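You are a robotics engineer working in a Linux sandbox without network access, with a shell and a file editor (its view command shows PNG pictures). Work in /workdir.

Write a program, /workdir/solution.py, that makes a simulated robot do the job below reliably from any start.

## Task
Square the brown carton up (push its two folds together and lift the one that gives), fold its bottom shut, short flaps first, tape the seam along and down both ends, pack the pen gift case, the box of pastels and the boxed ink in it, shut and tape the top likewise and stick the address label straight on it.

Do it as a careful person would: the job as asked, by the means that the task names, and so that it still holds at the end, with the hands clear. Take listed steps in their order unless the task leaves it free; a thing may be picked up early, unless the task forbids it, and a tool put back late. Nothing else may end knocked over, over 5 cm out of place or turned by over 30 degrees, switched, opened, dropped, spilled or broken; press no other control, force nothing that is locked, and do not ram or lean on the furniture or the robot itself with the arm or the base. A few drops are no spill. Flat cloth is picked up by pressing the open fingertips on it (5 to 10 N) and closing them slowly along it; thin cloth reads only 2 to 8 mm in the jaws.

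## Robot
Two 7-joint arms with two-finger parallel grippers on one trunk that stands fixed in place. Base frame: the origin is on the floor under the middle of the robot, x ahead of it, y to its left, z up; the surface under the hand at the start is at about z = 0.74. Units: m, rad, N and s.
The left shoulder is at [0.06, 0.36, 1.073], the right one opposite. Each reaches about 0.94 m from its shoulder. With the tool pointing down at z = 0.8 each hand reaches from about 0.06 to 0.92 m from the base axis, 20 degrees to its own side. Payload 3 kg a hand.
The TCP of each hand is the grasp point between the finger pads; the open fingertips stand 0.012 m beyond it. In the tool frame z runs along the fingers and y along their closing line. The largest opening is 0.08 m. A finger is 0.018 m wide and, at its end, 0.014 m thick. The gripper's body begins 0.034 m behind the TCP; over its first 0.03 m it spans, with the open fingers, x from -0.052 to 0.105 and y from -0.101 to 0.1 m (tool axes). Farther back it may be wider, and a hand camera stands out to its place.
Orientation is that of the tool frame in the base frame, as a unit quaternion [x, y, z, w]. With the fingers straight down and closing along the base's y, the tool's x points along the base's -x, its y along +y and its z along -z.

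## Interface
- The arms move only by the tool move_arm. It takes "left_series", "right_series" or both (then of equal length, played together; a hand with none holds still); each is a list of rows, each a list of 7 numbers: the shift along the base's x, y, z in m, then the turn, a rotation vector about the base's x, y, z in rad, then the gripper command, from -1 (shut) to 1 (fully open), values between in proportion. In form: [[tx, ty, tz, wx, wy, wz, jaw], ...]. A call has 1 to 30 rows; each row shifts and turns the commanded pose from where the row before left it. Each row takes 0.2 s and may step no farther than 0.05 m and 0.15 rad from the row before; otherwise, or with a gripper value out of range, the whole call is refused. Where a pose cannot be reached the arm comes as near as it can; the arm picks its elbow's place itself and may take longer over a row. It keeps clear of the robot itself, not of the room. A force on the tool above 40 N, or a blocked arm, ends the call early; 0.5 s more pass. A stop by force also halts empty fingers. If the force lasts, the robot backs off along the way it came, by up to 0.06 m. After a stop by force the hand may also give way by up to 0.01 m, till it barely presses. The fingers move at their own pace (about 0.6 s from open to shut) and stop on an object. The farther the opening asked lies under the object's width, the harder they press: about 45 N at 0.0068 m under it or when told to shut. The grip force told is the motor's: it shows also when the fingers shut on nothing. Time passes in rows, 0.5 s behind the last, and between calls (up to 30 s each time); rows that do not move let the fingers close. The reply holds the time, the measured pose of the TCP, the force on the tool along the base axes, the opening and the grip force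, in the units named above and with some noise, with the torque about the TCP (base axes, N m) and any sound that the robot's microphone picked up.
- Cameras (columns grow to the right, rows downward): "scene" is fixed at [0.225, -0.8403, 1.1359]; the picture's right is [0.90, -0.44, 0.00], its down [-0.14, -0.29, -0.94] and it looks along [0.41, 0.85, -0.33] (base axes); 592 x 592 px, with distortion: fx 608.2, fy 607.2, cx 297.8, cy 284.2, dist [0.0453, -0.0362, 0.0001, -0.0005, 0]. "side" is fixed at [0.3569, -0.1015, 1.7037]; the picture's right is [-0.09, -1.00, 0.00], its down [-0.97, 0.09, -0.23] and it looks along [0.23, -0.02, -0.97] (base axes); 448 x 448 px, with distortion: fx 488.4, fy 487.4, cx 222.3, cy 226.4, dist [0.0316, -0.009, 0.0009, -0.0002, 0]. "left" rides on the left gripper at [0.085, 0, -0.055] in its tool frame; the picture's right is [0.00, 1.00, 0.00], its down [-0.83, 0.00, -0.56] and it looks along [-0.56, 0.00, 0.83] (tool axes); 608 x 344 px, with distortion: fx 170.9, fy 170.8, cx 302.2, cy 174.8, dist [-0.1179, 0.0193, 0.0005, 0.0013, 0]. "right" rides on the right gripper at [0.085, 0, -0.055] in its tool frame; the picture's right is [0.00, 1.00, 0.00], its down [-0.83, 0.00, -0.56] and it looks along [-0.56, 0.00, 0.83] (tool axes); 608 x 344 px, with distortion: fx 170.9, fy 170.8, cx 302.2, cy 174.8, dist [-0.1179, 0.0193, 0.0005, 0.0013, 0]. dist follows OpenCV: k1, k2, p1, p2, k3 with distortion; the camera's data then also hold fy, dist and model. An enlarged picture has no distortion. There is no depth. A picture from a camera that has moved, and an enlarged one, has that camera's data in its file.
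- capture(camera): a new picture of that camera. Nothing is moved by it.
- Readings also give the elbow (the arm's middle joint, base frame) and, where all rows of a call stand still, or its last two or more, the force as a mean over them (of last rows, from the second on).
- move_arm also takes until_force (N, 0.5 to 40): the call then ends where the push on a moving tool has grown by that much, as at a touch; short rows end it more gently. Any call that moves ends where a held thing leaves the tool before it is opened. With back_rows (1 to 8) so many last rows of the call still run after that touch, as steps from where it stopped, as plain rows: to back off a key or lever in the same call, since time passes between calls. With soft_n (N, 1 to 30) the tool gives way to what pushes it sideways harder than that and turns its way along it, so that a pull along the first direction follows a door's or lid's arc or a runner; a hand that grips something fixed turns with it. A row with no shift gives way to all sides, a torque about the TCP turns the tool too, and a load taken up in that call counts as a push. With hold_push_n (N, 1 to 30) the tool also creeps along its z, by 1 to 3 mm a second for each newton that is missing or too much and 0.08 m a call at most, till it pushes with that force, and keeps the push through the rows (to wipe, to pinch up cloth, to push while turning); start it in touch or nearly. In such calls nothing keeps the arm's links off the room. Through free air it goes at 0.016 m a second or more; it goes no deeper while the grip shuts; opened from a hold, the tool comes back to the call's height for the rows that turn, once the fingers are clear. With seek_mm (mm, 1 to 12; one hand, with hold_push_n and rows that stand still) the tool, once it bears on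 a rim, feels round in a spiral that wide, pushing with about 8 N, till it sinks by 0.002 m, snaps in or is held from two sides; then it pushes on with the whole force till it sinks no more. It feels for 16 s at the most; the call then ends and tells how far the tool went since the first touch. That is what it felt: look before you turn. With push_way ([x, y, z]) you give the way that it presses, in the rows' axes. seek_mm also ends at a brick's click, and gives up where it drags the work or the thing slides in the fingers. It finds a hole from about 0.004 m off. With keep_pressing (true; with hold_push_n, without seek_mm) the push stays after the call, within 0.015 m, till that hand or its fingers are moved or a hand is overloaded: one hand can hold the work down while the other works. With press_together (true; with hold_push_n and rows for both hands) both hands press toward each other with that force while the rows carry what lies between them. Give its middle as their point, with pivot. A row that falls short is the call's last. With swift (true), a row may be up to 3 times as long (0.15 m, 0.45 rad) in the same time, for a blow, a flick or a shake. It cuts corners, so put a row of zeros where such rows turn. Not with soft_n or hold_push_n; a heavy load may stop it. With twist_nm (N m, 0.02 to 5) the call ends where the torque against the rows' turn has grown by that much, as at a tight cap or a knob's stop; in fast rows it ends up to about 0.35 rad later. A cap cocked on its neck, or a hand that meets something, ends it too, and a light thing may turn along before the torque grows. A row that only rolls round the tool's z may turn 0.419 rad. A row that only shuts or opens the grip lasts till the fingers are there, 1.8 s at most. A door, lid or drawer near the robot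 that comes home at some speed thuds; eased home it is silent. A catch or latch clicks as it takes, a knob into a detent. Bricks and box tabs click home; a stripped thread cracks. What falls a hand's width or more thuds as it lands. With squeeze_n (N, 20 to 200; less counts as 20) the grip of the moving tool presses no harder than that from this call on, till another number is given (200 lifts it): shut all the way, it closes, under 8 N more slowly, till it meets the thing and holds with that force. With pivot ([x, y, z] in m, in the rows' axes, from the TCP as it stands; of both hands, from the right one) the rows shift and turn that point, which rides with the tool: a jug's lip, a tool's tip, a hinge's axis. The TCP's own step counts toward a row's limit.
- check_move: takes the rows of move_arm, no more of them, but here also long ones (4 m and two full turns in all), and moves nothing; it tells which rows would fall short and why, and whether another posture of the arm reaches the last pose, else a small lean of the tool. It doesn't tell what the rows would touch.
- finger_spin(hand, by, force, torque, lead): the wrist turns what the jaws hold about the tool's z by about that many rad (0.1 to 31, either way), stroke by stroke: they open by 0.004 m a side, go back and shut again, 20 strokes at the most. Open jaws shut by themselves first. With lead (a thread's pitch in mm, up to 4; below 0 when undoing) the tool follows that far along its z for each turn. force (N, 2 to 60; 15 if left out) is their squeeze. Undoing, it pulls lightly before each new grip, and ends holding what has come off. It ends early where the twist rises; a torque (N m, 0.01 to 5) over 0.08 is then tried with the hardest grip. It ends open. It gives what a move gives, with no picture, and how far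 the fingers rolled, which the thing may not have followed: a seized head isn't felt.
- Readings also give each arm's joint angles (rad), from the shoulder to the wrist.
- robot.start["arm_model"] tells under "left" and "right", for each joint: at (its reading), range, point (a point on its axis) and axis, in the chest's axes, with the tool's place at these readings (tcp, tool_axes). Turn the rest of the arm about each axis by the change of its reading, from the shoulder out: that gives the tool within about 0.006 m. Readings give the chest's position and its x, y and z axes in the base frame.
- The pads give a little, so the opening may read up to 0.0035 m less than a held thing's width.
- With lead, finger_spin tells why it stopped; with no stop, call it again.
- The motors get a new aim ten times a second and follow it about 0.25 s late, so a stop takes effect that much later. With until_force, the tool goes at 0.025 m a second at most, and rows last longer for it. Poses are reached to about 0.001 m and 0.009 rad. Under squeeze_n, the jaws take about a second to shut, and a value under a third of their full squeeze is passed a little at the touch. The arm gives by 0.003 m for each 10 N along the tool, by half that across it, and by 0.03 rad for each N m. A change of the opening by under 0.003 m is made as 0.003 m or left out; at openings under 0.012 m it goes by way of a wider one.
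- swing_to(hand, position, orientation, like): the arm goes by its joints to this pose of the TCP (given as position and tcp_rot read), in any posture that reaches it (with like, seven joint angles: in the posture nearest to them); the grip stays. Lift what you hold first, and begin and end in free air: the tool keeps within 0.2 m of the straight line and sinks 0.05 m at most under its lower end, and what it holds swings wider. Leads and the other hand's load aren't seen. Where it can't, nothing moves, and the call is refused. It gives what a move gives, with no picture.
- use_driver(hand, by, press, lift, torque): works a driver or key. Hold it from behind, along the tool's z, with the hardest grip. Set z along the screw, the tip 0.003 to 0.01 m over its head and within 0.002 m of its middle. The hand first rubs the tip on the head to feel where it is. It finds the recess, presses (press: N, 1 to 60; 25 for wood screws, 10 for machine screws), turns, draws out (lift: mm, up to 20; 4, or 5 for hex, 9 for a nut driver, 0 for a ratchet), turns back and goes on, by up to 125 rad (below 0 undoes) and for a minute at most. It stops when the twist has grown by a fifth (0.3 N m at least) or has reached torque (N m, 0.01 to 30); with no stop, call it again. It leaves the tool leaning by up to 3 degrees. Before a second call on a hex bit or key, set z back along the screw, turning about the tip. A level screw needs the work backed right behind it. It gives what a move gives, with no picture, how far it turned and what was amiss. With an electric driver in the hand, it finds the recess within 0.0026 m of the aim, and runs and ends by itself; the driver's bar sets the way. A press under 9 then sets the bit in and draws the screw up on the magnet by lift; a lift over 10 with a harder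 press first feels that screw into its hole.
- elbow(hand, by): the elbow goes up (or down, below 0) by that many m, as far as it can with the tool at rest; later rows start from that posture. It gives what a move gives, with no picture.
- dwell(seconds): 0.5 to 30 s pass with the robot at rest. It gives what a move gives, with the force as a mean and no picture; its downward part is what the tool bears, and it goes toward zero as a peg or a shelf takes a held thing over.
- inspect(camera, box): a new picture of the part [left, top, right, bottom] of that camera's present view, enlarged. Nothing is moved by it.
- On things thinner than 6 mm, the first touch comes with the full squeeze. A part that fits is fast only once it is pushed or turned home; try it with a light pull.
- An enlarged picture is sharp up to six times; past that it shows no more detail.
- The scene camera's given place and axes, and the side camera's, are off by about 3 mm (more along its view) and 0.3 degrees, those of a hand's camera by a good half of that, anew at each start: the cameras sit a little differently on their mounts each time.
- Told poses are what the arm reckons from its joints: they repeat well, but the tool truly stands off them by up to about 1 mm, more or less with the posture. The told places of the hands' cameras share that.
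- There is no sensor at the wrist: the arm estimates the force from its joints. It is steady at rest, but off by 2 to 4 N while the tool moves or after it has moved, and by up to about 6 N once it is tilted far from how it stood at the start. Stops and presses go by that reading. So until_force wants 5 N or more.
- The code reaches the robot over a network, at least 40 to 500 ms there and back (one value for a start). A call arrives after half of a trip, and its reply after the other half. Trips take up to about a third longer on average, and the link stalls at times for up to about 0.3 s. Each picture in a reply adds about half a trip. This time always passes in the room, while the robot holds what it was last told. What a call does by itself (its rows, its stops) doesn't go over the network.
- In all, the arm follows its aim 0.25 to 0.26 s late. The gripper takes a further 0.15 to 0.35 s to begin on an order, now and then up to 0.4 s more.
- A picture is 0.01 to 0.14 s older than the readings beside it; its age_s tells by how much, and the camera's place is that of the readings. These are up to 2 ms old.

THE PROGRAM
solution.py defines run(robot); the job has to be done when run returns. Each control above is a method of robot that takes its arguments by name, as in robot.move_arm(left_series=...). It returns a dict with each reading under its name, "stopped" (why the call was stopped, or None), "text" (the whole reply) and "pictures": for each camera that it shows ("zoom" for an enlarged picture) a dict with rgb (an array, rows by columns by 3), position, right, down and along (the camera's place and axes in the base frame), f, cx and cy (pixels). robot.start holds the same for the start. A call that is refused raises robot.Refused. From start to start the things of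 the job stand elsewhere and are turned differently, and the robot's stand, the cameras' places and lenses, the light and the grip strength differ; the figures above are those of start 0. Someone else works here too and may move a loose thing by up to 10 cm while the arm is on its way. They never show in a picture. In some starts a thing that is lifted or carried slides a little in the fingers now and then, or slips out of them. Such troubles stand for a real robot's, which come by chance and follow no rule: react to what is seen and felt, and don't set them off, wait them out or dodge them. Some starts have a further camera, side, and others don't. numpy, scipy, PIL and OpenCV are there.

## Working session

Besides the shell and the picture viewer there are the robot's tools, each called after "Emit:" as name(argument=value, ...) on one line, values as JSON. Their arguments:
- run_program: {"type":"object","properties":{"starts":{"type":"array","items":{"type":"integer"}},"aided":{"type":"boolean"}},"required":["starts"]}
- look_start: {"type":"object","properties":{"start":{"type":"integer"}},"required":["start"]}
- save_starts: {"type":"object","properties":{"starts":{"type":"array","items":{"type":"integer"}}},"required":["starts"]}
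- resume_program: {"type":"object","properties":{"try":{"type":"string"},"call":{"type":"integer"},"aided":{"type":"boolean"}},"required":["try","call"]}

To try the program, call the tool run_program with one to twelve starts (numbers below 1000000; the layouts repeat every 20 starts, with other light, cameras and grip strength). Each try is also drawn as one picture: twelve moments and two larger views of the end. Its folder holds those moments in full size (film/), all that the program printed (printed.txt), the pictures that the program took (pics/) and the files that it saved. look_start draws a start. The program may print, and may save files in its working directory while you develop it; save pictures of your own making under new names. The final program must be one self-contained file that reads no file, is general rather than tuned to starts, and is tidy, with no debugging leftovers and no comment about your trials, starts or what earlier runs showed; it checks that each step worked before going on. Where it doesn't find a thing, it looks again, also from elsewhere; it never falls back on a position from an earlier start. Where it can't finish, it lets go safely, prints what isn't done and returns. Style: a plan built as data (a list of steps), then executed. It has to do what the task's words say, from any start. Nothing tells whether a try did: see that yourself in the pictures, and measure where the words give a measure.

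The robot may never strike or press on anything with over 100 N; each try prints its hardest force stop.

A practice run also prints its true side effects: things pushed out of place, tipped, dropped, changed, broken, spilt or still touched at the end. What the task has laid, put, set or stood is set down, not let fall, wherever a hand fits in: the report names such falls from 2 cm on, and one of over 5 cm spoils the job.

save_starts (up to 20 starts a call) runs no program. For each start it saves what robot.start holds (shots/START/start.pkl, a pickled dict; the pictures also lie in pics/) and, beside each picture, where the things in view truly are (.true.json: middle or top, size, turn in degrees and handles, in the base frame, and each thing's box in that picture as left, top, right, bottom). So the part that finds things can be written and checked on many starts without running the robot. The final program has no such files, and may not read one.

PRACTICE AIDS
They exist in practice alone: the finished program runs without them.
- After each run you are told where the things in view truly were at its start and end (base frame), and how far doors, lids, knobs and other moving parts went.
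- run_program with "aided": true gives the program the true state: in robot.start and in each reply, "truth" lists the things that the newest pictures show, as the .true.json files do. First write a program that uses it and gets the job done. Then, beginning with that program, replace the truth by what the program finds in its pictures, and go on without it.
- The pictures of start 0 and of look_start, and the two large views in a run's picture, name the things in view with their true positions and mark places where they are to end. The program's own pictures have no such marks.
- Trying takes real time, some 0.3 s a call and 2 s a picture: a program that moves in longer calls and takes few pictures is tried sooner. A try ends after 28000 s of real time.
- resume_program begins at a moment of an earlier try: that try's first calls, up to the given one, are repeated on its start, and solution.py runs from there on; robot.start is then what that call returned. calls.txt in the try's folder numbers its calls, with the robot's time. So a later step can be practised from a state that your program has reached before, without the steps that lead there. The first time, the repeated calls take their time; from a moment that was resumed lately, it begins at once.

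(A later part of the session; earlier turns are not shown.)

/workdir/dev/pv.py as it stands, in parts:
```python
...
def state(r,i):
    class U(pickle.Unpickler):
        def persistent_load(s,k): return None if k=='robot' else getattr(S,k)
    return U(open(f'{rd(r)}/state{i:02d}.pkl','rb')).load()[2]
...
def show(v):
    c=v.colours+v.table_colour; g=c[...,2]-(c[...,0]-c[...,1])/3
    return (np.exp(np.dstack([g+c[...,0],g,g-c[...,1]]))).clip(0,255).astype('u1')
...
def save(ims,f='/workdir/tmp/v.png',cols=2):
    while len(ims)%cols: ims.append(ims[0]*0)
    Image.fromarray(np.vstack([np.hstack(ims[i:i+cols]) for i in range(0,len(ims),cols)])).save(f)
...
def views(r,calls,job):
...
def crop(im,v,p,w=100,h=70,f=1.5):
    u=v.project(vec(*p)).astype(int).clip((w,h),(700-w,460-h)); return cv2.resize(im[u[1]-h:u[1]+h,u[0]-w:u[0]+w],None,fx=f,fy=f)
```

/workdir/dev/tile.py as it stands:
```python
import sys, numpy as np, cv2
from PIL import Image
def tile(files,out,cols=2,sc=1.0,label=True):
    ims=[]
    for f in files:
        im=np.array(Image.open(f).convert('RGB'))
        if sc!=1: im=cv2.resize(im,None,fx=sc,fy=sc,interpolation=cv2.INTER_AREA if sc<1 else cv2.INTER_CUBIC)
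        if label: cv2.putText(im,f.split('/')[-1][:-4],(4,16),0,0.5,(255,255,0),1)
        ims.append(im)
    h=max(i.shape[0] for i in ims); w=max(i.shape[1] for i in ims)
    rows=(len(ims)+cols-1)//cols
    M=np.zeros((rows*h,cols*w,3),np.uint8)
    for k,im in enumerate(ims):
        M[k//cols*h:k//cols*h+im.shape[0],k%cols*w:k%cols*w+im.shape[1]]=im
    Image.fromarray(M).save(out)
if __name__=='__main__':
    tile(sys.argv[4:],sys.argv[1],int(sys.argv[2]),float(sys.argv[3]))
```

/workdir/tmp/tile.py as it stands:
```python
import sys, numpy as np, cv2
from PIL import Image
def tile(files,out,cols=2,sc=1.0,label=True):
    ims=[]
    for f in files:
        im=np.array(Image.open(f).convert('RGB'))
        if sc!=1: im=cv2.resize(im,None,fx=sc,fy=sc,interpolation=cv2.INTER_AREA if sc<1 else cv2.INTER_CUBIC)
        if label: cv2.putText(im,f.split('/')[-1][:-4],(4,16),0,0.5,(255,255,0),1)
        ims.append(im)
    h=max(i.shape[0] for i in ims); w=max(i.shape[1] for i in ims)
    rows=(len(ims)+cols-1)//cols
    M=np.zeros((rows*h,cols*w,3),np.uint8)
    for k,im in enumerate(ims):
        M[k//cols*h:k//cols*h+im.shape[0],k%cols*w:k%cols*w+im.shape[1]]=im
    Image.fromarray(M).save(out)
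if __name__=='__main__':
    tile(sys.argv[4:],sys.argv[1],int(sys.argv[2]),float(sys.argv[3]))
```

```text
truly, at the end (base frame, m): brown carton middle [0.446, -0.195, 0.79], turned 39.0 degrees; brown carton inside top [0.491, -0.251, 0.748], turned 39.0 degrees; boxed ink middle [0.484, -0.237, 0.798], turned -142.0 degrees; address label middle [0.481, -0.227, 0.84], turned -51.0 degrees; brown carton left top flap middle [0.436, -0.295, 0.834], turned to 90.7 degrees (shut 90.0, open 0.0); brown carton left wall middle [0.409, -0.318, 0.79], turned to 89.3 degrees (shut 90.0, open 0.0); brown carton back top flap middle [0.515, -0.279, 0.838], turned to 90.3 degrees (shut 90.0, open 0.0); blue tape gun middle [0.625, -0.593, 0.769], turned -3.0 degrees; brown carton back wall middle [0.537, -0.306, 0.79], turned to 90.7 degrees (shut 90.0, open 0.0); brown carton front top flap middle [0.468, -0.223, 0.838], turned to 90.4 degrees (shut 90.0, open 0.0); brown carton left bottom flap middle [0.436, -0.295, 0.745], turned to 89.7 degrees (shut 90.0, open 0.0); brown carton right top flap middle [0.547, -0.207, 0.834], turned to 90.6 degrees (shut 90.0, open 0.0); brown carton back bottom flap middle [0.515, -0.279, 0.742], turned to 90.0 degrees (shut 90.0, open 0.0)
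truly, parts that move: brown carton back wall turns from 90 (shut) to 0 (open) degrees: 178 at the start, 45 to 178 on the way, 90.7 at the end; brown carton back bottom flap turns from 90 (shut) to 0 (open) degrees: 0 at the start, 0 to 90.3 on the way, 90 at the end; brown carton right wall turns from 90 (shut) to 0 (open) degrees: 2 at the start, 2 to 135 on the way, 89.3 at the end; brown carton back top flap turns from 90 (shut) to 0 (open) degrees: 0 at the start, -135.6 to 90.3 on the way, 90.3 at the end; brown carton left wall turns from 90 (shut) to 0 (open) degrees: 2 at the start, 2 to 135 on the way, 89.3 at the end; brown carton front bottom flap turns from 90 (shut) to 0 (open) degrees: 0 at the start, 0 to 90.3 on the way, 90 at the end; brown carton right bottom flap turns from 90 (shut) to 0 (open) degrees: -0 at the start, -0 to 163.7 on the way, 89.8 at the end; brown carton left bottom flap turns from 90 (shut) to 0 (open) degrees: 0 at the start, 0 to 158.3 on the way, 89.7 at the end
legs [[64], [35]]
pack the pastels: stopped in row 6 (left hand): the held thing left the tool; the commanded pose is now the 
legs [[41, 61], []]
Done.

start 52: the program ran to its end; ended at 1087 s after 518 calls; force stops 0; side effects: none; picture: runs/126_start52/film.png
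truly, at the start (base frame, m): brown carton middle [0.485, -0.092, 0.742], turned -88.0 degrees; pen gift case middle [0.374, 0.213, 0.753], turned -95.0 degrees; brown carton inside top [0.443, -0.094, 0.813], turned -88.0 degrees; box of pastels middle [0.483, 0.235, 0.752], turned -71.0 degrees; boxed ink middle [0.561, 0.119, 0.766], turned -131.0 degrees; address label middle [0.645, 0.208, 0.815], turned -87.0 degrees; label feeder middle [0.671, 0.209, 0.777], turned -87.0 degrees; carton leaflet middle [0.774, -0.095, 0.873], turned -93.0 degrees; brown carton back top flap middle [0.574, -0.228, 0.751], turned to 0.0 degrees (shut 90.0, open 0.0); brown carton back wall middle [0.491, -0.232, 0.751], turned to 178.0 degrees (shut 90.0, open 0.0); brown carton front top flap middle [0.568, -0.088, 0.742], turned to 0.0 degrees (shut 90.0, open 0.0); blue tape gun middle [0.527, -0.446, 0.769], turned 22.0 degrees; brown carton left top flap middle [0.563, -0.053, 0.748], turned to 0.0 degrees (shut 90.0, open 0.0); brown carton back bottom flap middle [0.407, -0.235, 0.751], turned to 0.0 degrees (shut 90.0, open 0.0); brown carton left wall middle [0.483, -0.057, 0.748], turned to 2.0 degrees (shut 90.0, open 0.0); brown carton front bottom flap middle [0.401, -0.095, 0.742], turned to 0.0 degrees (shut 90.0, open 0.0)
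truly, at the end (base frame, m): brown carton middle [0.426, -0.182, 0.79], turned 40.0 degrees; pen gift case middle [0.484, -0.267, 0.76], turned 51.0 degrees; brown carton inside top [0.472, -0.237, 0.748], turned 40.0 degrees; box of pastels middle [0.442, -0.233, 0.758], turned 53.0 degrees; boxed ink middle [0.464, -0.223, 0.798], turned 39.0 degrees; address label middle [0.461, -0.217, 0.84], turned -49.0 degrees; blue tape gun middle [0.528, -0.443, 0.769], turned 22.0 degrees; brown carton left top flap middle [0.418, -0.281, 0.834], turned to 90.1 degrees (shut 90.0, open 0.0); brown carton left wall middle [0.39, -0.304, 0.79], turned to 89.1 degrees (shut 90.0, open 0.0); brown carton back top flap middle [0.496, -0.263, 0.838], turned to 90.3 degrees (shut 90.0, open 0.0); label feeder middle [0.671, 0.209, 0.777], turned -87.0 degrees; brown carton back wall middle [0.519, -0.291, 0.79], turned to 90.9 degrees (shut 90.0, open 0.0); brown carton front top flap middle [0.449, -0.209, 0.838], turned to 90.3 degrees (shut 90.0, open 0.0); brown carton left bottom flap middle [0.418, -0.281, 0.745], turned to 89.7 degrees (shut 90.0, open 0.0); green picture leaf middle [0.685, -0.672, 0.756], turned 0.0 degrees
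truly, parts that move: brown carton back top flap turns from 90 (shut) to 0 (open) degrees: 0 at the start, -134 to 90.4 on the way, 90.3 at the end; brown carton back wall turns from 90 (shut) to 0 (open) degrees: 178 at the start, 45 to 178 on the way, 90.9 at the end; brown carton front top flap turns from 90 (shut) to 0 (open) degrees: 0 at the start, -135.7 to 90.4 on the way, 90.3 at the end; brown carton left top flap turns from 90 (shut) to 0 (open) degrees: 0 at the start, -1.3 to 147.2 on the way, 90.1 at the end; brown carton back bottom flap turns from 90 (shut) to 0 (open) degrees: 0 at the start, 0 to 90.4 on the way, 90 at the end; brown carton left wall turns from 90 (shut) to 0 (open) degrees: 2 at the start, 2 to 135 on the way, 89.1 at the end; brown carton front bottom flap turns from 90 (shut) to 0 (open) degrees: 0 at the start, 0 to 90.4 on the way, 90 at the end; brown carton left bottom flap turns from 90 (shut) to 0 (open) degrees: 0 at the start, 0 to 158.7 on the way, 89.7 at the end
legs [[42], [37]]
legs [[41, 61], [38, 59]]
Done.

start 54: the program ran to its end; ended at 1143 s after 560 calls; force stops 0; side effects: none; picture: runs/126_start54/film.png
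truly, at the start (base frame, m): brown carton middle [0.601, -0.124, 0.742], turned -120.0 degrees; pen gift case middle [0.475, 0.101, 0.753], turned -102.0 degrees; brown carton inside top [0.564, -0.103, 0.813], turned -120.0 degrees; box of pastels middle [0.612, 0.072, 0.752], turned -55.0 degrees; boxed ink middle [0.759, -0.057, 0.766], turned -30.0 degrees; address label middle [0.737, 0.1, 0.815], turned -85.0 degrees; brown carton back top flap middle [0.604, -0.287, 0.751], turned to 0.0 degrees (shut 90.0, open 0.0); brown carton back wall middle [0.531, -0.246, 0.751], turned to 178.0 degrees (shut 90.0, open 0.0); brown carton right bottom flap middle [0.445, -0.236, 0.744], turned to -0.0 degrees (shut 90.0, open 0.0); brown carton back bottom flap middle [0.459, -0.204, 0.751], turned to 0.0 degrees (shut 90.0, open 0.0); blue tape gun middle [0.654, -0.514, 0.769], turned 18.0 degrees; label feeder middle [0.763, 0.102, 0.777], turned -85.0 degrees; brown carton front top flap middle [0.674, -0.166, 0.742], turned to 0.0 degrees (shut 90.0, open 0.0); brown carton left top flap middle [0.688, -0.133, 0.748], turned to 0.0 degrees (shut 90.0, open 0.0); brown carton left wall middle [0.618, -0.094, 0.748], turned to 2.0 degrees (shut 90.0, open 0.0); brown carton front bottom flap middle [0.528, -0.082, 0.742], turned to 0.0 degrees (shut 90.0, open 0.0)
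truly, at the end (base frame, m): brown carton middle [0.486, -0.132, 0.79], turned 34.0 degrees; pen gift case middle [0.534, -0.222, 0.76], turned 44.0 degrees; brown carton inside top [0.526, -0.191, 0.748], turned 34.0 degrees; box of pastels middle [0.498, -0.187, 0.758], turned 47.0 degrees; boxed ink middle [0.519, -0.177, 0.798], turned 124.0 degrees; address label middle [0.52, -0.167, 0.84], turned -56.0 degrees; blue tape gun middle [0.658, -0.513, 0.769], turned 19.0 degrees; brown carton left top flap middle [0.468, -0.23, 0.834], turned to 90.1 degrees (shut 90.0, open 0.0); brown carton left wall middle [0.439, -0.25, 0.79], turned to 88.9 degrees (shut 90.0, open 0.0); brown carton back top flap middle [0.548, -0.22, 0.838], turned to 90.3 degrees (shut 90.0, open 0.0); brown carton back wall middle [0.568, -0.249, 0.79], turned to 91.1 degrees (shut 90.0, open 0.0)
truly, parts that move: brown carton back top flap turns from 90 (shut) to 0 (open) degrees: 0 at the start, -135.3 to 90.4 on the way, 90.3 at the end; brown carton back wall turns from 90 (shut) to 0 (open) degrees: 178 at the start, 45 to 178 on the way, 91.1 at the end; brown carton right bottom flap turns from 90 (shut) to 0 (open) degrees: -0 at the start, -0 to 165 on the way, 89.7 at the end; brown carton back bottom flap turns from 90 (shut) to 0 (open) degrees: 0 at the start, -0.2 to 90.4 on the way, 90 at the end; brown carton front top flap turns from 90 (shut) to 0 (open) degrees: 0 at the start, -136.5 to 90.4 on the way, 90.3 at the end; brown carton left top flap turns from 90 (shut) to 0 (open) degrees: 0 at the start, -1.4 to 147.7 on the way, 90.1 at the end; brown carton left wall turns from 90 (shut) to 0 (open) degrees: 2 at the start, 2 to 135 on the way, 88.9 at the end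; brown carton front bottom flap turns from 90 (shut) to 0 (open) degrees: 0 at the start, 0 to 90.4 on the way, 90 at the end
make room: the fingers shut on nothing
back off: right hand out of reach, approached as far as the arm can: row 5 (row 5: the arm would mee
make room: right hand out of reach, approached as far as the arm can: row 2 (row 2: the arm would mee
make room: the pastels is not where it was
legs [[62], [40]]
legs [[], []]
Done.

start 55: the program ran to its end; ended at 1015 s after 503 calls; force stops 0; side effects: none; picture: runs/126_start55/film.png
truly, at the start (base frame, m): brown carton middle [0.477, -0.254, 0.742], turned -92.0 degrees; pen gift case middle [0.391, 0.054, 0.753], turned -81.0 degrees; brown carton inside top [0.435, -0.253, 0.813], turned -92.0 degrees; box of pastels middle [0.493, 0.088, 0.752], turned -50.0 degrees; boxed ink middle [0.499, -0.033, 0.766], turned 167.0 degrees; address label middle [0.676, 0.021, 0.815], turned -76.0 degrees; brown carton back top flap middle [0.555, -0.398, 0.751], turned to 0.0 degrees (shut 90.0, open 0.0); brown carton back wall middle [0.471, -0.394, 0.751], turned to 178.0 degrees (shut 90.0, open 0.0); brown carton right top flap middle [0.55, -0.432, 0.744], turned to -0.0 degrees (shut 90.0, open 0.0); brown carton right wall middle [0.47, -0.429, 0.744], turned to 2.0 degrees (shut 90.0, open 0.0); brown carton front top flap middle [0.561, -0.258, 0.742], turned to 0.0 degrees (shut 90.0, open 0.0); brown carton left top flap middle [0.558, -0.223, 0.748], turned to 0.0 degrees (shut 90.0, open 0.0); brown carton left wall middle [0.478, -0.219, 0.748], turned to 2.0 degrees (shut 90.0, open 0.0); brown carton back bottom flap middle [0.388, -0.391, 0.751],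 turned to 0.0 degrees (shut 90.0, open 0.0); brown carton right bottom flap middle [0.39, -0.426, 0.744], turned to -0.0 degrees (shut 90.0, open 0.0); brown carton front bottom flap middle [0.393, -0.251, 0.742], turned to 0.0 degrees (shut 90.0, open 0.0)
truly, at the end (base frame, m): brown carton middle [0.451, -0.216, 0.79], turned 33.0 degrees; pen gift case middle [0.507, -0.302, 0.76], turned 45.0 degrees; brown carton inside top [0.49, -0.276, 0.748], turned 33.0 degrees; box of pastels middle [0.454, -0.274, 0.759], turned 45.0 degrees; boxed ink middle [0.484, -0.261, 0.798], turned -57.0 degrees; address label middle [0.483, -0.255, 0.84], turned -56.0 degrees; brown carton left top flap middle [0.431, -0.314, 0.834], turned to 90.2 degrees (shut 90.0, open 0.0); brown carton back top flap middle [0.511, -0.305, 0.838], turned to 90.3 degrees (shut 90.0, open 0.0); brown carton left wall middle [0.401, -0.334, 0.79], turned to 89.2 degrees (shut 90.0, open 0.0); blue tape gun middle [0.612, -0.6, 0.769], turned 2.0 degrees; brown carton back wall middle [0.531, -0.335, 0.79], turned to 90.8 degrees (shut 90.0, open 0.0); brown carton front top flap middle [0.47, -0.246, 0.838], turned to 90.3 degrees (shut 90.0, open 0.0); brown carton left bottom flap middle [0.431, -0.314, 0.745], turned to 89.7 degrees (shut 90.0, open 0.0); brown carton right top flap middle [0.551, -0.237, 0.834], turned to 90.1 degrees (shut 90.0, open 0.0); brown carton back bottom flap middle [0.511, -0.305, 0.742], turned to 90.0 degrees (shut 90.0, open 0.0)
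truly, parts that move: brown carton back top flap turns from 90 (shut) to 0 (open) degrees: 0 at the start, -137.2 to 90.4 on the way, 90.3 at the end; brown carton back wall turns from 90 (shut) to 0 (open) degrees: 178 at the start, 45 to 178 on the way, 90.8 at the end; brown carton right top flap turns from 90 (shut) to 0 (open) degrees: -0 at the start, -0 to 145.8 on the way, 90.1 at the end; brown carton right wall turns from 90 (shut) to 0 (open) degrees: 2 at the start, 2 to 135 on the way, 89.2 at the end; brown carton front top flap turns from 90 (shut) to 0 (open) degrees: 0 at the start, -135.6 to 90.4 on the way, 90.3 at the end; brown carton left top flap turns from 90 (shut) to 0 (open) degrees: 0 at the start, -1.4 to 147.7 on the way, 90.2 at the end; brown carton left wall turns from 90 (shut) to 0 (open) degrees: 2 at the start, 2 to 135 on the way, 89.2 at the end; brown carton back bottom flap turns from 90 (shut) to 0 (open) degrees: 0 at the start, -0.2 to 90.3 on the way, 90 at the end
legs [[63], [39]]
legs [[], []]
Done.

start 56: the program ran to its end; ended at 1207 s after 549 calls; force stops 0; side effects: none; picture: runs/126_start56/film.png
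truly, at the start (base frame, m): brown carton middle [0.59, -0.17, 0.742], turned -90.0 degrees; pen gift case middle [0.5, 0.075, 0.753], turned -93.0 degrees; brown carton inside top [0.548, -0.17, 0.813], turned -90.0 degrees; box of pastels middle [0.595, 0.125, 0.752], turned -86.0 degrees; boxed ink middle [0.63, 0.029, 0.766], turned 76.0 degrees; address label middle [0.71, 0.1, 0.815], turned -90.0 degrees; brown carton back wall middle [0.59, -0.31, 0.751], turned to 178.0 degrees (shut 90.0, open 0.0); brown carton right wall middle [0.59, -0.345, 0.744], turned to 2.0 degrees (shut 90.0, open 0.0); brown carton back bottom flap middle [0.506, -0.31, 0.751], turned to 0.0 degrees (shut 90.0, open 0.0); brown carton right bottom flap middle [0.51, -0.345, 0.744], turned to -0.0 degrees (shut 90.0, open 0.0); brown carton right top flap middle [0.67, -0.345, 0.744], turned to -0.0 degrees (shut 90.0, open 0.0); brown carton back top flap middle [0.674, -0.31, 0.751], turned to 0.0 degrees (shut 90.0, open 0.0); label feeder middle [0.736, 0.1, 0.777], turned -90.0 degrees; blue tape gun middle [0.629, -0.561, 0.769], turned 10.0 degrees; brown carton front bottom flap middle [0.506, -0.17, 0.742], turned to 0.0 degrees (shut 90.0, open 0.0); brown carton front top flap middle [0.674, -0.17, 0.742], turned to 0.0 degrees (shut 90.0, open 0.0)
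truly, at the end (base frame, m): brown carton middle [0.488, -0.175, 0.79], turned 34.0 degrees; pen gift case middle [0.535, -0.267, 0.76], turned 45.0 degrees; brown carton inside top [0.528, -0.234, 0.748], turned 34.0 degrees; box of pastels middle [0.495, -0.229, 0.758], turned -131.0 degrees; boxed ink middle [0.521, -0.22, 0.798], turned -147.0 degrees; address label middle [0.517, -0.216, 0.84], turned -56.0 degrees; brown carton left top flap middle [0.469, -0.273, 0.834], turned to 90.0 degrees (shut 90.0, open 0.0); blue tape gun middle [0.631, -0.56, 0.769], turned 10.0 degrees; brown carton left wall middle [0.44, -0.294, 0.79], turned to 89.4 degrees (shut 90.0, open 0.0); brown carton back top flap middle [0.549, -0.264, 0.838], turned to 90.3 degrees (shut 90.0, open 0.0); brown carton back wall middle [0.569, -0.293, 0.79], turned to 90.6 degrees (shut 90.0, open 0.0); brown carton front top flap middle [0.507, -0.204, 0.838], turned to 90.3 degrees (shut 90.0, open 0.0); brown carton left bottom flap middle [0.469, -0.273, 0.745], turned to 89.7 degrees (shut 90.0, open 0.0)
truly, parts that move: brown carton back wall turns from 90 (shut) to 0 (open) degrees: 178 at the start, 45 to 178 on the way, 90.6 at the end; brown carton right wall turns from 90 (shut) to 0 (open) degrees: 2 at the start, 2 to 135 on the way, 89.4 at the end; brown carton back bottom flap turns from 90 (shut) to 0 (open) degrees: 0 at the start, -0.1 to 90.4 on the way, 90 at the end; brown carton right bottom flap turns from 90 (shut) to 0 (open) degrees: -0 at the start, -0 to 159.2 on the way, 89.8 at the end; brown carton right top flap turns from 90 (shut) to 0 (open) degrees: -0 at the start, -0 to 146 on the way, 90 at the end; brown carton back top flap turns from 90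 (shut) to 0 (open) degrees: 0 at the start, -134.3 to 90.3 on the way, 90.3 at the end; brown carton front bottom flap turns from 90 (shut) to 0 (open) degrees: 0 at the start, 0 to 90.3 on the way, 90 at the end; brown carton front top flap turns from 90 (shut) to 0 (open) degrees: 0 at the start, -134.9 to 90.3 on the way, 90.3 at the end
legs [[41], [57]]
pack the ink: the ink is not in the fingers
pack the ink: stopped in row 5 (left hand): the held thing left the tool; the commanded pose is now the 
legs [[], [38, 58]]
Done.

start 57: the program ran to its end; ended at 932 s after 450 calls; force stops 3, the hardest at 51 N; side effects: none; picture: runs/126_start57/film.png
truly, at the start (base frame, m): brown carton middle [0.51, -0.223, 0.742], turned -117.0 degrees; pen gift case middle [0.316, 0.003, 0.753], turned 113.0 degrees; brown carton inside top [0.473, -0.204, 0.813], turned -117.0 degrees; box of pastels middle [0.434, 0.07, 0.752], turned 14.0 degrees; boxed ink middle [0.429, -0.05, 0.766], turned -176.0 degrees; address label middle [0.599, 0.057, 0.815], turned -82.0 degrees; brown carton back top flap middle [0.521, -0.386, 0.751], turned to 0.0 degrees (shut 90.0, open 0.0); brown carton back wall middle [0.446, -0.348, 0.751], turned to 178.0 degrees (shut 90.0, open 0.0); label feeder middle [0.625, 0.061, 0.777], turned -82.0 degrees; brown carton front top flap middle [0.585, -0.262, 0.742], turned to 0.0 degrees (shut 90.0, open 0.0); brown carton back bottom flap middle [0.371, -0.309, 0.751], turned to 0.0 degrees (shut 90.0, open 0.0); brown carton right bottom flap middle [0.359, -0.342, 0.744], turned to -0.0 degrees (shut 90.0, open 0.0); brown carton left top flap middle [0.597, -0.229, 0.748], turned to 0.0 degrees (shut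 90.0, open 0.0); brown carton left wall middle [0.526, -0.192, 0.748], turned to 2.0 degrees (shut 90.0, open 0.0); brown carton front bottom flap middle [0.436, -0.185, 0.742], turned to 0.0 degrees (shut 90.0, open 0.0); brown carton left bottom flap middle [0.455, -0.156, 0.748], turned to 0.0 degrees (shut 90.0, open 0.0)
truly, at the end (base frame, m): brown carton middle [0.429, -0.226, 0.79], turned 35.0 degrees; pen gift case middle [0.478, -0.322, 0.768], turned -133.0 degrees; brown carton inside top [0.47, -0.285, 0.748], turned 35.0 degrees; box of pastels middle [0.521, 0.06, 0.752], turned -28.0 degrees; boxed ink middle [0.492, 0.012, 0.766], turned -101.0 degrees; address label middle [0.6, 0.057, 0.815], turned -81.0 degrees; brown carton left top flap middle [0.384, -0.346, 0.87], turned to 0.0 degrees (shut 90.0, open 0.0); brown carton back top flap middle [0.533, -0.371, 0.845], turned to -78.0 degrees (shut 90.0, open 0.0); brown carton left wall middle [0.384, -0.346, 0.79], turned to 89.1 degrees (shut 90.0, open 0.0); brown carton back wall middle [0.513, -0.343, 0.79], turned to 90.9 degrees (shut 90.0, open 0.0); brown carton left bottom flap middle [0.413, -0.325, 0.746], turned to 89.9 degrees (shut 90.0, open 0.0); label feeder middle [0.625, 0.061, 0.777], turned -81.0 degrees; brown carton right top flap middle [0.558, -0.223, 0.87], turned to 0.3 degrees (shut 90.0, open 0.0); brown carton back bottom flap middle [0.493, -0.314, 0.742], turned to 90.2 degrees (shut 90.0, open 0.0); brown carton front top flap middle [0.409, -0.198, 0.845], turned to -78.9 degrees (shut 90.0, open 0.0); blue tape gun middle [0.686, -0.671, 0.769], turned 12.0 degrees
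truly, parts that move: brown carton back top flap turns from 90 (shut) to 0 (open) degrees: 0 at the start, -135.4 to 2.2 on the way, -78 at the end; brown carton back wall turns from 90 (shut) to 0 (open) degrees: 178 at the start, 45.2 to 178 on the way, 90.9 at the end; brown carton front top flap turns from 90 (shut) to 0 (open) degrees: 0 at the start, -137.2 to 1.3 on the way, -78.9 at the end; brown carton back bottom flap turns from 90 (shut) to 0 (open) degrees: 0 at the start, -0.4 to 90.4 on the way, 90.2 at the end; brown carton right bottom flap turns from 90 (shut) to 0 (open) degrees: -0 at the start, -0 to 163.5 on the way, 89.9 at the end; brown carton left top flap turns from 90 (shut) to 0 (open) degrees: 0 at the start, 0 to 0 on the way, 0 at the end; brown carton left wall turns from 90 (shut) to 0 (open) degrees: 2 at the start, 2 to 134.8 on the way, 89.1 at the end; brown carton front bottom flap turns from 90 (shut) to 0 (open) degrees: 0 at the start, 0 to 90.3 on the way, 90.2 at the end
make room: something is in the fingers' way
make room: the ink did not slide along
make room: the ink did not slide along
make room: the ink did not slide along
legs [[57], [66]]
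pack the pen case: stopped in row 5 (left hand): the held thing left the tool; the commanded pose is now the 
pack the pastels: something is in the fingers' way
pack the pastels: something is in the fingers' way
pack the pastels: stopped in row 1 (left hand): the force on the tool passed its limit at 48 N (the readings
pack the pastels: something is in the fingers' way
pack the pastels: stopped in row 1 (left hand): the force on the tool passed its limit at 51 N (the readings
Not done: pack the pastels

start 58: the program ran to its end; ended at 151 s after 74 calls; force stops 0; side effects: none; picture: runs/126_start58/film.png
truly, at the start (base frame, m): brown carton middle [0.47, -0.25, 0.742], turned -70.0 degrees; pen gift case middle [0.425, -0.03, 0.753], turned 113.0 degrees; brown carton inside top [0.431, -0.265, 0.813], turned -70.0 degrees; box of pastels middle [0.526, 0.071, 0.752], turned -79.0 degrees; boxed ink middle [0.629, -0.166, 0.766], turned -23.0 degrees; address label middle [0.615, 0.013, 0.815], turned -94.0 degrees; brown carton front bottom flap middle [0.392, -0.28, 0.742], turned to 0.0 degrees (shut 90.0, open 0.0); brown carton left bottom flap middle [0.383, -0.245, 0.748], turned to 0.0 degrees (shut 90.0, open 0.0); brown carton left wall middle [0.458, -0.217, 0.748], turned to 2.0 degrees (shut 90.0, open 0.0); brown carton back bottom flap middle [0.44, -0.411, 0.751], turned to 0.0 degrees (shut 90.0, open 0.0); brown carton back wall middle [0.519, -0.382, 0.751], turned to 178.0 degrees (shut 90.0, open 0.0); brown carton right bottom flap middle [0.456, -0.442, 0.744], turned to -0.0 degrees (shut 90.0, open 0.0); brown carton right wall middle [0.531, -0.415, 0.744], turned to 2.0 degrees (shut 90.0, open 0.0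); label feeder middle [0.641, 0.012, 0.777], turned -94.0 degrees; brown carton front top flap middle [0.549, -0.221, 0.742], turned to 0.0 degrees (shut 90.0, open 0.0); brown carton left top flap middle [0.533, -0.19, 0.748], turned to 0.0 degrees (shut 90.0, open 0.0)
truly, at the end (base frame, m): brown carton middle [0.47, -0.25, 0.742], turned -70.0 degrees; pen gift case middle [0.405, -0.012, 0.753], turned 138.0 degrees; brown carton inside top [0.431, -0.265, 0.813], turned -70.0 degrees; box of pastels middle [0.526, 0.071, 0.752], turned -79.0 degrees; boxed ink middle [0.629, -0.166, 0.766], turned -23.0 degrees; address label middle [0.615, 0.013, 0.815], turned -94.0 degrees; brown carton right bottom flap middle [0.456, -0.442, 0.744], turned to -0.0 degrees (shut 90.0, open 0.0); brown carton back bottom flap middle [0.44, -0.411, 0.751], turned to 0.0 degrees (shut 90.0, open 0.0); brown carton right wall middle [0.531, -0.415, 0.744], turned to 2.0 degrees (shut 90.0, open 0.0); brown carton back wall middle [0.519, -0.382, 0.751], turned to 178.0 degrees (shut 90.0, open 0.0); blue tape gun middle [0.608, -0.663, 0.769], turned 14.0 degrees; brown carton right top flap middle [0.606, -0.387, 0.744], turned to -0.0 degrees (shut 90.0, open 0.0); brown carton back top flap middle [0.597, -0.353, 0.751], turned to 0.0 degrees (shut 90.0, open 0.0); brown carton front bottom flap middle [0.392, -0.28, 0.742], turned to 0.0 degrees (shut 90.0, open 0.0); label feeder middle [0.641, 0.012, 0.777], turned -94.0 degrees
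truly, parts that move: brown carton front bottom flap turns from 90 (shut) to 0 (open) degrees: 0 at the start, 0 to 0 on the way, 0 at the end; brown carton left bottom flap turns from 90 (shut) to 0 (open) degrees: 0 at the start, 0 to 0 on the way, 0 at the end; brown carton left wall turns from 90 (shut) to 0 (open) degrees: 2 at the start, 2 to 2 on the way, 2 at the end; brown carton back bottom flap turns from 90 (shut) to 0 (open) degrees: 0 at the start, 0 to 0 on the way, 0 at the end; brown carton back wall turns from 90 (shut) to 0 (open) degrees: 178 at the start, 178 to 178 on the way, 178 at the end; brown carton right bottom flap turns from 90 (shut) to 0 (open) degrees: -0 at the start, -0 to -0 on the way, -0 at the end; brown carton right wall turns from 90 (shut) to 0 (open) degrees: 2 at the start, 2 to 2 on the way, 2 at the end; brown carton front top flap turns from 90 (shut) to 0 (open) degrees: 0 at the start, 0 to 0 on the way, 0 at the end
make room: right hand out of reach, approached as far as the arm can: row 12 (row 12: the arm would m
make room: right hand out of reach, approached as far as the arm can: row 12 (row 12: the arm would m
make room: right hand out of reach, approached as far as the arm can: row 12 (row 12: the arm would m
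make room: right hand out of reach, approached as far as the arm can: row 12 (row 12: the arm would m
make room: right hand out of reach, approached as far as the arm can: row 12 (row 12: the arm would m
Not done: make room
```

```bash
cd /workdir && python dev/lg.py 126_start45 -e | grep -i "clearing\|working\|trouble" | head -4 | cut -c1-250; python dev/lg.py 126_start45 436 452 -q | cut -c1-220; python dev/tile.py tmp/v.png 2 0.9 $(ls runs/126_start45/pics/*scene.png | sed -n 2p) runs/126_start45/film/11*.png
```

```text
   20 working_spot  (.459,-.250,220)
   20 clearing  [('tape gun', '(.413,-.452,18.7)', '(.573,-.552,18.7)', 'right', True), ('pastels', '(.425,.191,80.4)', '(.405,.231,80.4)', 'left', False)]
## 442 [921] trouble ('tape the top', 'stopped in row 16 (right hand): the force on the tool passed its limit at 193 N (the readings are from after the stop); the commanded pose is now the measured one')
## 447 [930] trouble ('tape the top', 'stopped in row 16 (right hand): the force on the tool passed its limit at 81 N (the readings are from after the stop); the commanded pose is now the measured one')
== /workdir/runs/126_start45
436 [897] down_near_end:1330<lay |L 510,-201,853 F-1,2,16 |R 252,-420,910 F-4,-9,-1 o23.5/34 E102,-556,1331 q-1.7,0.5,0.9,2.6,0.2,1.7,-0.8 heard rip
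437 [900] down_near_end:1332<lay |L 510,-201,853 F-1,1,15 |R 292,-384,962 F2,-3,-4 o23.5/34 E127,-467,1374 q-1.6,0.2,1.0,2.6,0.4,1.8,-0.5 heard snap
438 [903] down_near_end:1333<lay |L 510,-201,853 F-1,2,16 |R 306,-372,1052 F3,-3,-5 o22.4/30 E133,-332,1390 q-1.6,-0.2,1.1,2.5,0.6,2.1,-0.4
439 [907] withdraw:1339<lay |L 339,-83,1081 F0,-1,2 E133,-332,1390 q-1.6,-0.2,1.1,2.5,0.6,2.1,-0.4
440 [911] withdraw:1342<lay |R 564,-311,1113 F4,-2,-2 o22.1/29 E246,-518,1291 q-1.0,0.7,1.0,1.6,0.5,2.0,1.0
441 [917] lay_gun_down:1637<tape |R 448,-452,1080 F2,1,-5 o22.0/29 E25,-183,1345 q-1.1,-0.8,0.7,2.6,0.7,1.1,-1.1
442 [921] lay_gun_down:1638<tape |R 466,-434,808 F2,-1,-3 o22.0/29 STOP row 16 (right hand): F passed its limit at 1 E197,-439,1359 q-0.8,0.3,0.6,2.8,0.1,-0.1,-0.7
## 442 [921] trouble ('tape the top', 'stopped in row 16 (right hand): the force on the tool passed its limit at 193 N (the readings are from after the stop); the commanded pose is now the measured one')
444 [923] back_off:1792 |L 338,-83,1121 F-1,-2,0 E197,-440,1359 q-0.8,0.3,0.6,2.8,0.1,-0.1,-0.7
445 [926] rise:550<back_off |R 467,-432,1079 F1,-2,-6 o22.0/29 E29,-185,1347 q-1.1,-0.7,0.8,2.6,0.8,1.1,-1.1
446 [927] lay_gun_down:1637<tape |R 450,-452,1079 F2,-1,-5 o22.0/29 E25,-184,1346 q-1.1,-0.8,0.7,2.6,0.7,1.1,-1.1
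447 [930] lay_gun_down:1638<tape |R 467,-435,809 F1,0,-4 o22.0/28 STOP row 16 (right hand): F passed its limit at 8 E198,-435,1360 q-0.8,0.3,0.5,2.8,0.1,-0.1,-0.7
## 447 [930] trouble ('tape the top', 'stopped in row 16 (right hand): the force on the tool passed its limit at 81 N (the readings are from after the stop); the commanded pose is now the measured one')
449 [932] back_off:1792 |L 338,-84,1162 F0,-1,1 E197,-434,1360 q-0.8,0.3,0.5,2.8,0.1,-0.1,-0.7
450 [934] rise:550<back_off |R 468,-434,1080 F0,-1,-7 o22.0/29 E27,-190,1350 q-1.0,-0.7,0.8,2.6,0.7,1.0,-1.1
451 [936] lay_gun_down:1637<tape |R 450,-452,1079 F0,-2,-4 o22.0/28 E22,-191,1350 q-1.0,-0.7,0.7,2.6,0.7,1.1,-1.1
452 [939] lay_gun_down:1638<tape |R 468,-434,808 F0,0,-5 o22.0/29 STOP row 16 (right hand): F passed its limit at 1 E198,-437,1359 q-0.8,0.3,0.6,2.8,0.1,-0.1,-0.7
## 452 [939] trouble ('tape the top', 'stopped in row 16 (right hand): the force on the tool passed its limit at 139 N (the readings are from after the stop); the commanded pose is now the measured one')
```

View /workdir/tmp/v.png

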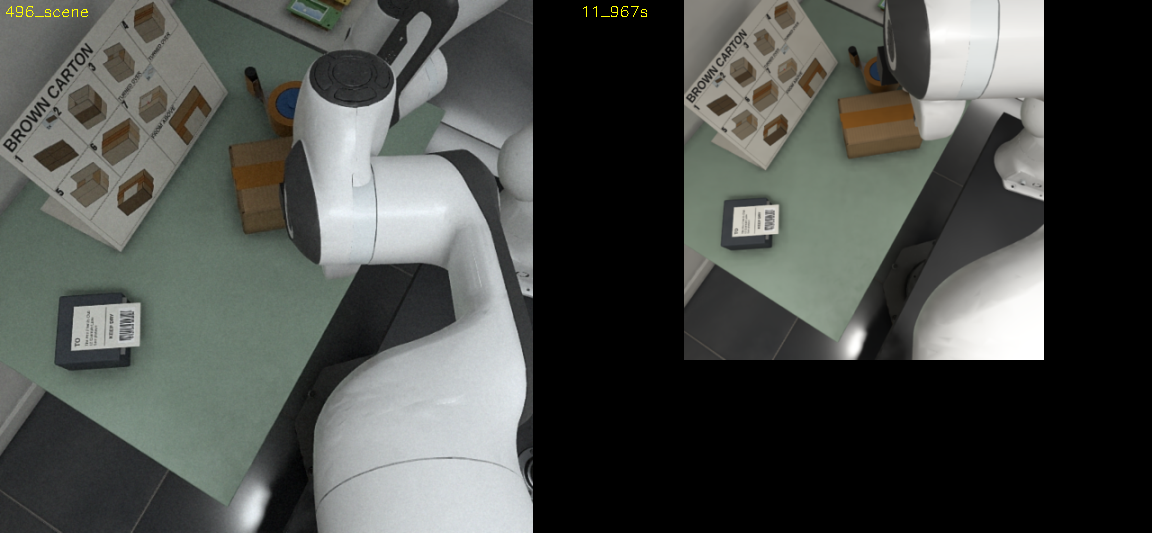

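```bash
cd /workdir && python dev/lg.py 126_start58 10 52 | grep -v "rise:\|slide:" | cut -c1-330 | head -30; echo; python dev/lg.py 126_start54 -e 0 110| grep "clearing\|trouble\|working" | cut -c1-420
```

```text
== /workdir/runs/126_start58
## 10 [14] step (1, 'make room')
   10 working_spot  (.465,-.300,215)
   10 squaring_spot  (.465,-.155,-90)
   10 clearing  [('tape gun', '(.503,-.662,13.9)', '(.523,-.702,13.9)', 'right', True), ('pen case', '(.426,-.035,113.2)', '(.406,-.015,138.2)', 'left', True), ('pastels', '(.529,.068,101.1)', '(.509,.068,151.1)', 'right', True)]
11 [25] travel:568<find |L 420,250,1080 F2,1,-1 |R 471,-646,999 F0,0,2
   12 find tape gun ((.506,-.660,14.5),None)
13 [28] travel:568<travel_alone |L 420,251,1080 F1,1,-1 |R 562,-648,1000 F-2,-2,0
14 [29] hover:1384<make_room |R 561,-648,849 F0,-1,1
   15 hover tape gun (.507,-.659,14.6)
23 [48] travel:568<find |L 419,249,1080 F0,1,-1 |R 490,-686,1001 F1,-1,1
   24 find tape gun ((.523,-.701,14.3),None)
25 [52] travel:568<find |L 326,-34,1000 F1,1,0 |R 420,-561,1080 F-2,-1,1
   26 find pen case ((.428,-.029,113.9),(.155,.042,.026))
27 [55] travel:568<travel_alone |L 427,-33,1000 F1,0,1 |R 420,-560,1080 F0,0,1
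28 [56] hover:1384<make_room |L 427,-34,848 F-1,1,0
   29 hover pen case (.427,-.032,113.2)
37 [75] travel:568<find |L 306,-15,1000 F-1,0,-1 |R 420,-560,1080 F-1,-1,1
   38 find pen case ((.408,-.012,137.9),(.155,.042,.026))
39 [80] travel:568<find |L 420,251,1081 F0,0,-1 |R 428,69,1000 F-1,-2,1
   40 find pastels ((.528,.073,101.9),(.092,.052,.024))
41 [84] travel:568<travel_alone |L 420,251,1081 F0,0,-2 |R 428,69,1000 F-1,1,2 SHORT r row 12 (row 12: the arm would meet the other arm; short by 0.0 m and 0
## 41 [84] trouble ('make room', 'right hand out of reach, approached as far as the arm can: row 12 (row 12: the arm would meet the other arm; short by 0.0 m and 0.105 rad)')
43 [85] back_off:1792 |L 420,251,1081 F-1,0,-2 |R 428,71,1010 F-1,0,0 SHORT l row 1 (row 1: the arm would meet the other arm; short by 0.01 m and 0.
44 [87] back_off:1794 |L 450,281,1101 F1,1,-1 |R 459,42,1030 F-2,1,1
   45 working_spot  (.465,-.300,215)
   45 squaring_spot  (.435,-.140,-90)
   45 clearing  [('pastels', '(.528,.073,101.9)', '(.528,.093,151.9)', 'right', True)]
46 [94] travel:568<find |L 420,250,1080 F2,1,-1 |R 427,74,1000 F-1,-1,1
   47 find pastels ((.528,.073,102.1),(.092,.052,.024))

   10 working_spot  (.528,-.209,215)
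   10 clearing  [('tape gun', '(.565,-.556,17.0)', '(.625,-.596,-8.0)', 'right', True), ('pen case', '(.477,.102,78.4)', '(.477,.122,78.4)', 'left', True), ('pastels', '(.611,.073,126.2)', '(.611,.073,151.2)', 'right', True), ('ink', '(.757,-.056,157.2)', '(.737,-.036,157.2)', 'right', True)]
## 46 [88] trouble ('make room', 'the fingers shut on nothing')
## 50 [93] trouble ('back off', 'right hand out of reach, approached as far as the arm can: row 5 (row 5: the arm would meet the other arm; short by 0.006 m and 0.0 rad)')
   51 working_spot  (.528,-.189,215)
   51 clearing  [('pen case', '(.479,.123,77.1)', '(.479,.143,77.1)', 'left', True), ('pastels', '(.625,.066,125.2)', '(.625,.066,150.2)', 'right', True), ('ink', '(.757,-.056,157.2)', '(.737,-.036,157.2)', 'right', True)]
## 52 [96] trouble ('make room', 'right hand out of reach, approached as far as the arm can: row 2 (row 2: the arm would meet the other arm; short by 0.039 m and 0.0 rad)')
   56 working_spot  (.528,-.189,215)
   56 clearing  [('pen case', '(.479,.123,77.1)', '(.479,.143,77.1)', 'left', True), ('pastels', '(.625,.066,125.2)', '(.625,.066,150.2)', 'right', True), ('ink', '(.757,-.056,157.2)', '(.737,-.036,157.2)', 'right', True)]
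## 72 [137] trouble ('make room', 'the pastels is not where it was')
   75 working_spot  (.528,-.189,215)
   75 clearing  [('pastels', '(.662,.044,125.7)', '(.602,.064,150.7)', 'left', False), ('ink', '(.757,-.056,157.2)', '(.737,-.036,157.2)', 'right', True)]
```

```bash
cd /workdir && python dev/lg.py 126_start49 -e | sed -n '/pack the pastels/,$p' | cut -c1-260 | head -32; echo; python dev/lg.py 126_start57 -e | sed -n '1,/square the/p;/pack the pen/,$p' | cut -c1-300 | grep -v observe | head -62
```

```text
## 295 [716] step (13, 'pack the pastels')
   295 observe True (.484,-.256,220.1) (90.8,(-78.7,-77.4))
   297 find pastels ((.565,.164,2.2),(.092,.052,.024))
   300 hover pastels (.563,.168,1.7)
## 305 [742] trouble ('pack the pastels', 'stopped in row 4 (left hand): the held thing left the tool; the commanded pose is now the measured one')
   312 observe True (.484,-.256,220.3) (90.4,(-77.9,-77.1))
   314 find pastels ((.537,.152,174.1),(.092,.052,.024))
   317 hover pastels (.535,.156,354.3)
## 331 [805] step (14, 'pack the ink')
   331 observe True (.483,-.255,220.0) (90.5,(-78.5,-77.1))
   333 find ink ((.542,.008,93.7),(.048,.048,.052))
   336 hover ink (.539,.008,96.3)
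## 341 [828] trouble ('pack the ink', 'stopped in row 4 (left hand): the held thing left the tool; the commanded pose is now the measured one')
   348 observe True (.483,-.255,220.0) (90.5,(-78.6,-77.2))
   350 find ink ((.541,.007,185.1),(.048,.048,.052))
   353 hover ink (.537,.008,456.0)
## 356 [858] trouble ('pack the ink', 'the ink is not in the fingers')
   364 observe True (.483,-.255,219.9) (90.7,(-79.5,-77.4))
   366 find ink ((.457,-.031,92.6),(.048,.048,.052))
## 367 [883] trouble ('pack the ink', 'right hand out of reach, approached as far as the arm can: row 24 (row 24: the arm would meet the other arm; short by 0.042 m and 0.0 rad)')
   375 observe True (.483,-.255,219.8) (90.8,(-79.0,-77.2))
   377 find ink ((.459,-.034,7.7),(.048,.048,.052))
## 378 [906] trouble ('pack the ink', 'right hand out of reach, approached as far as the arm can: row 23 (row 23: the arm would meet the other arm; short by 0.004 m and 0.0 rad)')
   386 observe True (.483,-.255,219.8) (90.7,(-79.1,-77.2))
   388 find ink ((.458,-.034,270.3),(.048,.048,.052))
## 389 [933] trouble ('pack the ink', 'right hand out of reach, approached as far as the arm can: row 25 (row 25: the arm would meet the other arm; short by 0.012 m and 0.0 rad)')

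== /workdir/runs/126_start57
## 0 [0] step (0, 'look over the table')
## 10 [12] step (1, 'make room')
   10 working_spot  (.471,-.283,215)
   10 squaring_spot  (.441,-.128,-90)
   10 clearing  [('tape gun', '(.386,-.626,12.1)', '(.586,-.706,12.1)', 'right', True), ('pastels', '(.432,.067,14.7)', '(.432,.087,14.7)', 'left', True), ('ink', '(.427,-.054,187.8)', '(.507,-.014,187.8)', 'left', True)]
   12 find tape gun ((.383,-.632,12.3),None)
   15 hover tape gun (.382,-.633,12.1)
   24 find tape gun ((.588,-.709,12.1),None)
   26 find pastels ((.438,.070,14.8),(.092,.052,.024))
   29 hover pastels (.436,.071,14.3)
## 31 [55] trouble ('make room', "something is in the fingers' way")
   34 working_spot  (.471,-.283,215)
   34 squaring_spot  (.441,-.128,-90)
   34 clearing  [('ink', '(.427,-.054,187.8)', '(.507,-.014,187.8)', 'left', True)]
   36 find ink ((.432,-.049,9.2),(.048,.048,.052))
   39 hover ink (.432,-.049,184.1)
   48 find ink ((.449,-.023,107.6),(.048,.048,.052))
## 48 [84] trouble ('make room', 'the ink did not slide along')
   51 working_spot  (.471,-.283,215)
   51 squaring_spot  (.441,-.098,-90)
   51 clearing  [('ink', '(.449,-.023,107.6)', '(.509,-.003,107.6)', 'left', True)]
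   53 find ink ((.449,-.022,107.7),(.048,.048,.052))
   56 hover ink (.448,-.022,108.8)
   65 find ink ((.457,-.024,25.1),(.048,.048,.052))
## 65 [112] trouble ('make room', 'the ink did not slide along')
   68 working_spot  (.471,-.283,215)
   68 squaring_spot  (.441,-.098,-90)
   68 clearing  [('ink', '(.457,-.024,25.1)', '(.517,-.004,25.1)', 'left', True)]
   70 find ink ((.456,-.023,25.7),(.048,.048,.052))
   73 hover ink (.453,-.024,23.9)
   82 find ink ((.473,-.048,169.7),(.048,.048,.052))
## 82 [145] trouble ('make room', 'the ink did not slide along')
   85 working_spot  (.471,-.283,215)
   85 squaring_spot  (.411,-.143,-90)
   85 clearing  [('ink', '(.473,-.048,169.7)', '(.493,.012,169.7)', 'left', True)]
   87 find ink ((.474,-.048,174.2),(.048,.048,.052))
   90 hover ink (.473,-.048,170.9)
   99 find ink ((.495,.013,259.1),(.048,.048,.052))
## 99 [172] step (2, 'square the carton up')
## 349 [693] step (12, 'pack the pen case')
   351 find pen case ((.318,.003,114.2),(.155,.042,.026))
   354 hover pen case (.317,.003,113.2)
## 359 [710] trouble ('pack the pen case', 'stopped in row 5 (left hand): the held thing left the tool; the commanded pose is now the measured one')
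   368 find pen case ((.311,-.034,126.5),(.155,.042,.026))
   371 hover pen case (.311,-.034,126.5)
## 385 [758] step (13, 'pack the pastels')
   387 find pastels ((.529,.060,155.7),(.092,.052,.024))
   390 hover pastels (.519,.058,152.0)
## 392 [791] trouble ('pack the pastels', "something is in the fingers' way")
   401 find pastels ((.526,.060,153.7),(.092,.052,.024))
   404 hover pastels (.519,.058,151.7)
## 406 [824] trouble ('pack the pastels', "something is in the fingers' way")
   415 find pastels ((.526,.060,154.0),(.092,.052,.024))
   418 hover pastels (.519,.059,151.7)
## 419 [857] trouble ('pack the pastels', 'stopped in row 1 (left hand): the force on the tool passed its limit at 48 N (the readings are from after the stop); the commanded pose is now the measured one')
   428 find pastels ((.526,.060,154.4),(.092,.052,.024))
   431 hover pastels (.519,.058,150.9)
## 433 [891] trouble ('pack the pastels', "something is in the fingers' way")
   442 find pastels ((.526,.061,153.9),(.092,.052,.024))
   445 hover pastels (.519,.058,149.7)
## 446 [925] trouble ('pack the pastels', 'stopped in row 1 (left hand): the force on the tool passed its limit at 51 N (the readings are from after the stop); the commanded pose is now the measured one')
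```

```bash
cd /workdir && python dev/lg.py 126_start57 40 100 | grep "slide:" | cut -c1-130 | grep "o[0-9]" ; python dev/lg.py 126_start54 41 50 | cut -c1-150; python - <<'E'
import sys; sys.path.insert(0,"dev"); from pv import *
r='126_start57'; job=state(r,1); ims=[]
for n in (36,48,65,82,99,387):
    v=views(r,[n],job)[0]; ims.append(crop(show(v),v,(.47,-.01,.76),100,70,1.8))
save(ims,cols=3)
E
```

```text
42 [74] slide:1427<make_room |L 432,-49,792 F-1,2,2 o47.2/18
43 [78] slide:1431<make_room |L 508,-16,793 F-5,0,4 o47.3/18
59 [103] slide:1427<make_room |L 448,-21,792 F-1,-1,2 o47.2/18
60 [106] slide:1431<make_room |L 508,-4,792 F-8,-2,3 o47.3/19
76 [133] slide:1427<make_room |L 452,-24,792 F-2,1,1 o47.2/17
77 [136] slide:1431<make_room |L 515,-5,792 F-4,-2,2 o47.3/17
93 [163] slide:1427<make_room |L 473,-48,793 F0,-1,2 o47.2/18
94 [166] slide:1431<make_room |L 494,13,793 F-2,-1,0 o47.2/18
== /workdir/runs/126_start54
41 [77] travel:568<travel_alone |L 421,251,1080 F1,-1,2 |R 591,102,999 F0,1,1
42 [79] hover:1384<make_room |R 591,102,843 F0,-1,1
   43 hover pastels (.625,.066,125.2)
44 [80] slide:1423<make_room |R 606,95,808 F0,2,1
45 [82] slide:1424<make_room |R 606,95,764 F2,2,2
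46 [88] slide:1427<make_room |R 606,94,764 F1,2,2
## 46 [88] trouble ('make room', 'the fingers shut on nothing')
48 [90] back_off:1790 |R 606,94,764 F1,2,2
49 [91] back_off:1792 |L 420,251,1121 F0,0,-1 |R 595,108,800 F0,0,-2
50 [93] rise:550<back_off |R 596,109,961 F-1,2,1 SHORT r row 5 (row 5: the arm would meet the other arm; short by 0.006 m and 0
## 50 [93] trouble ('back off', 'right hand out of reach, approached as far as the arm can: row 5 (row 5: the arm would meet the other arm; short by 0
```

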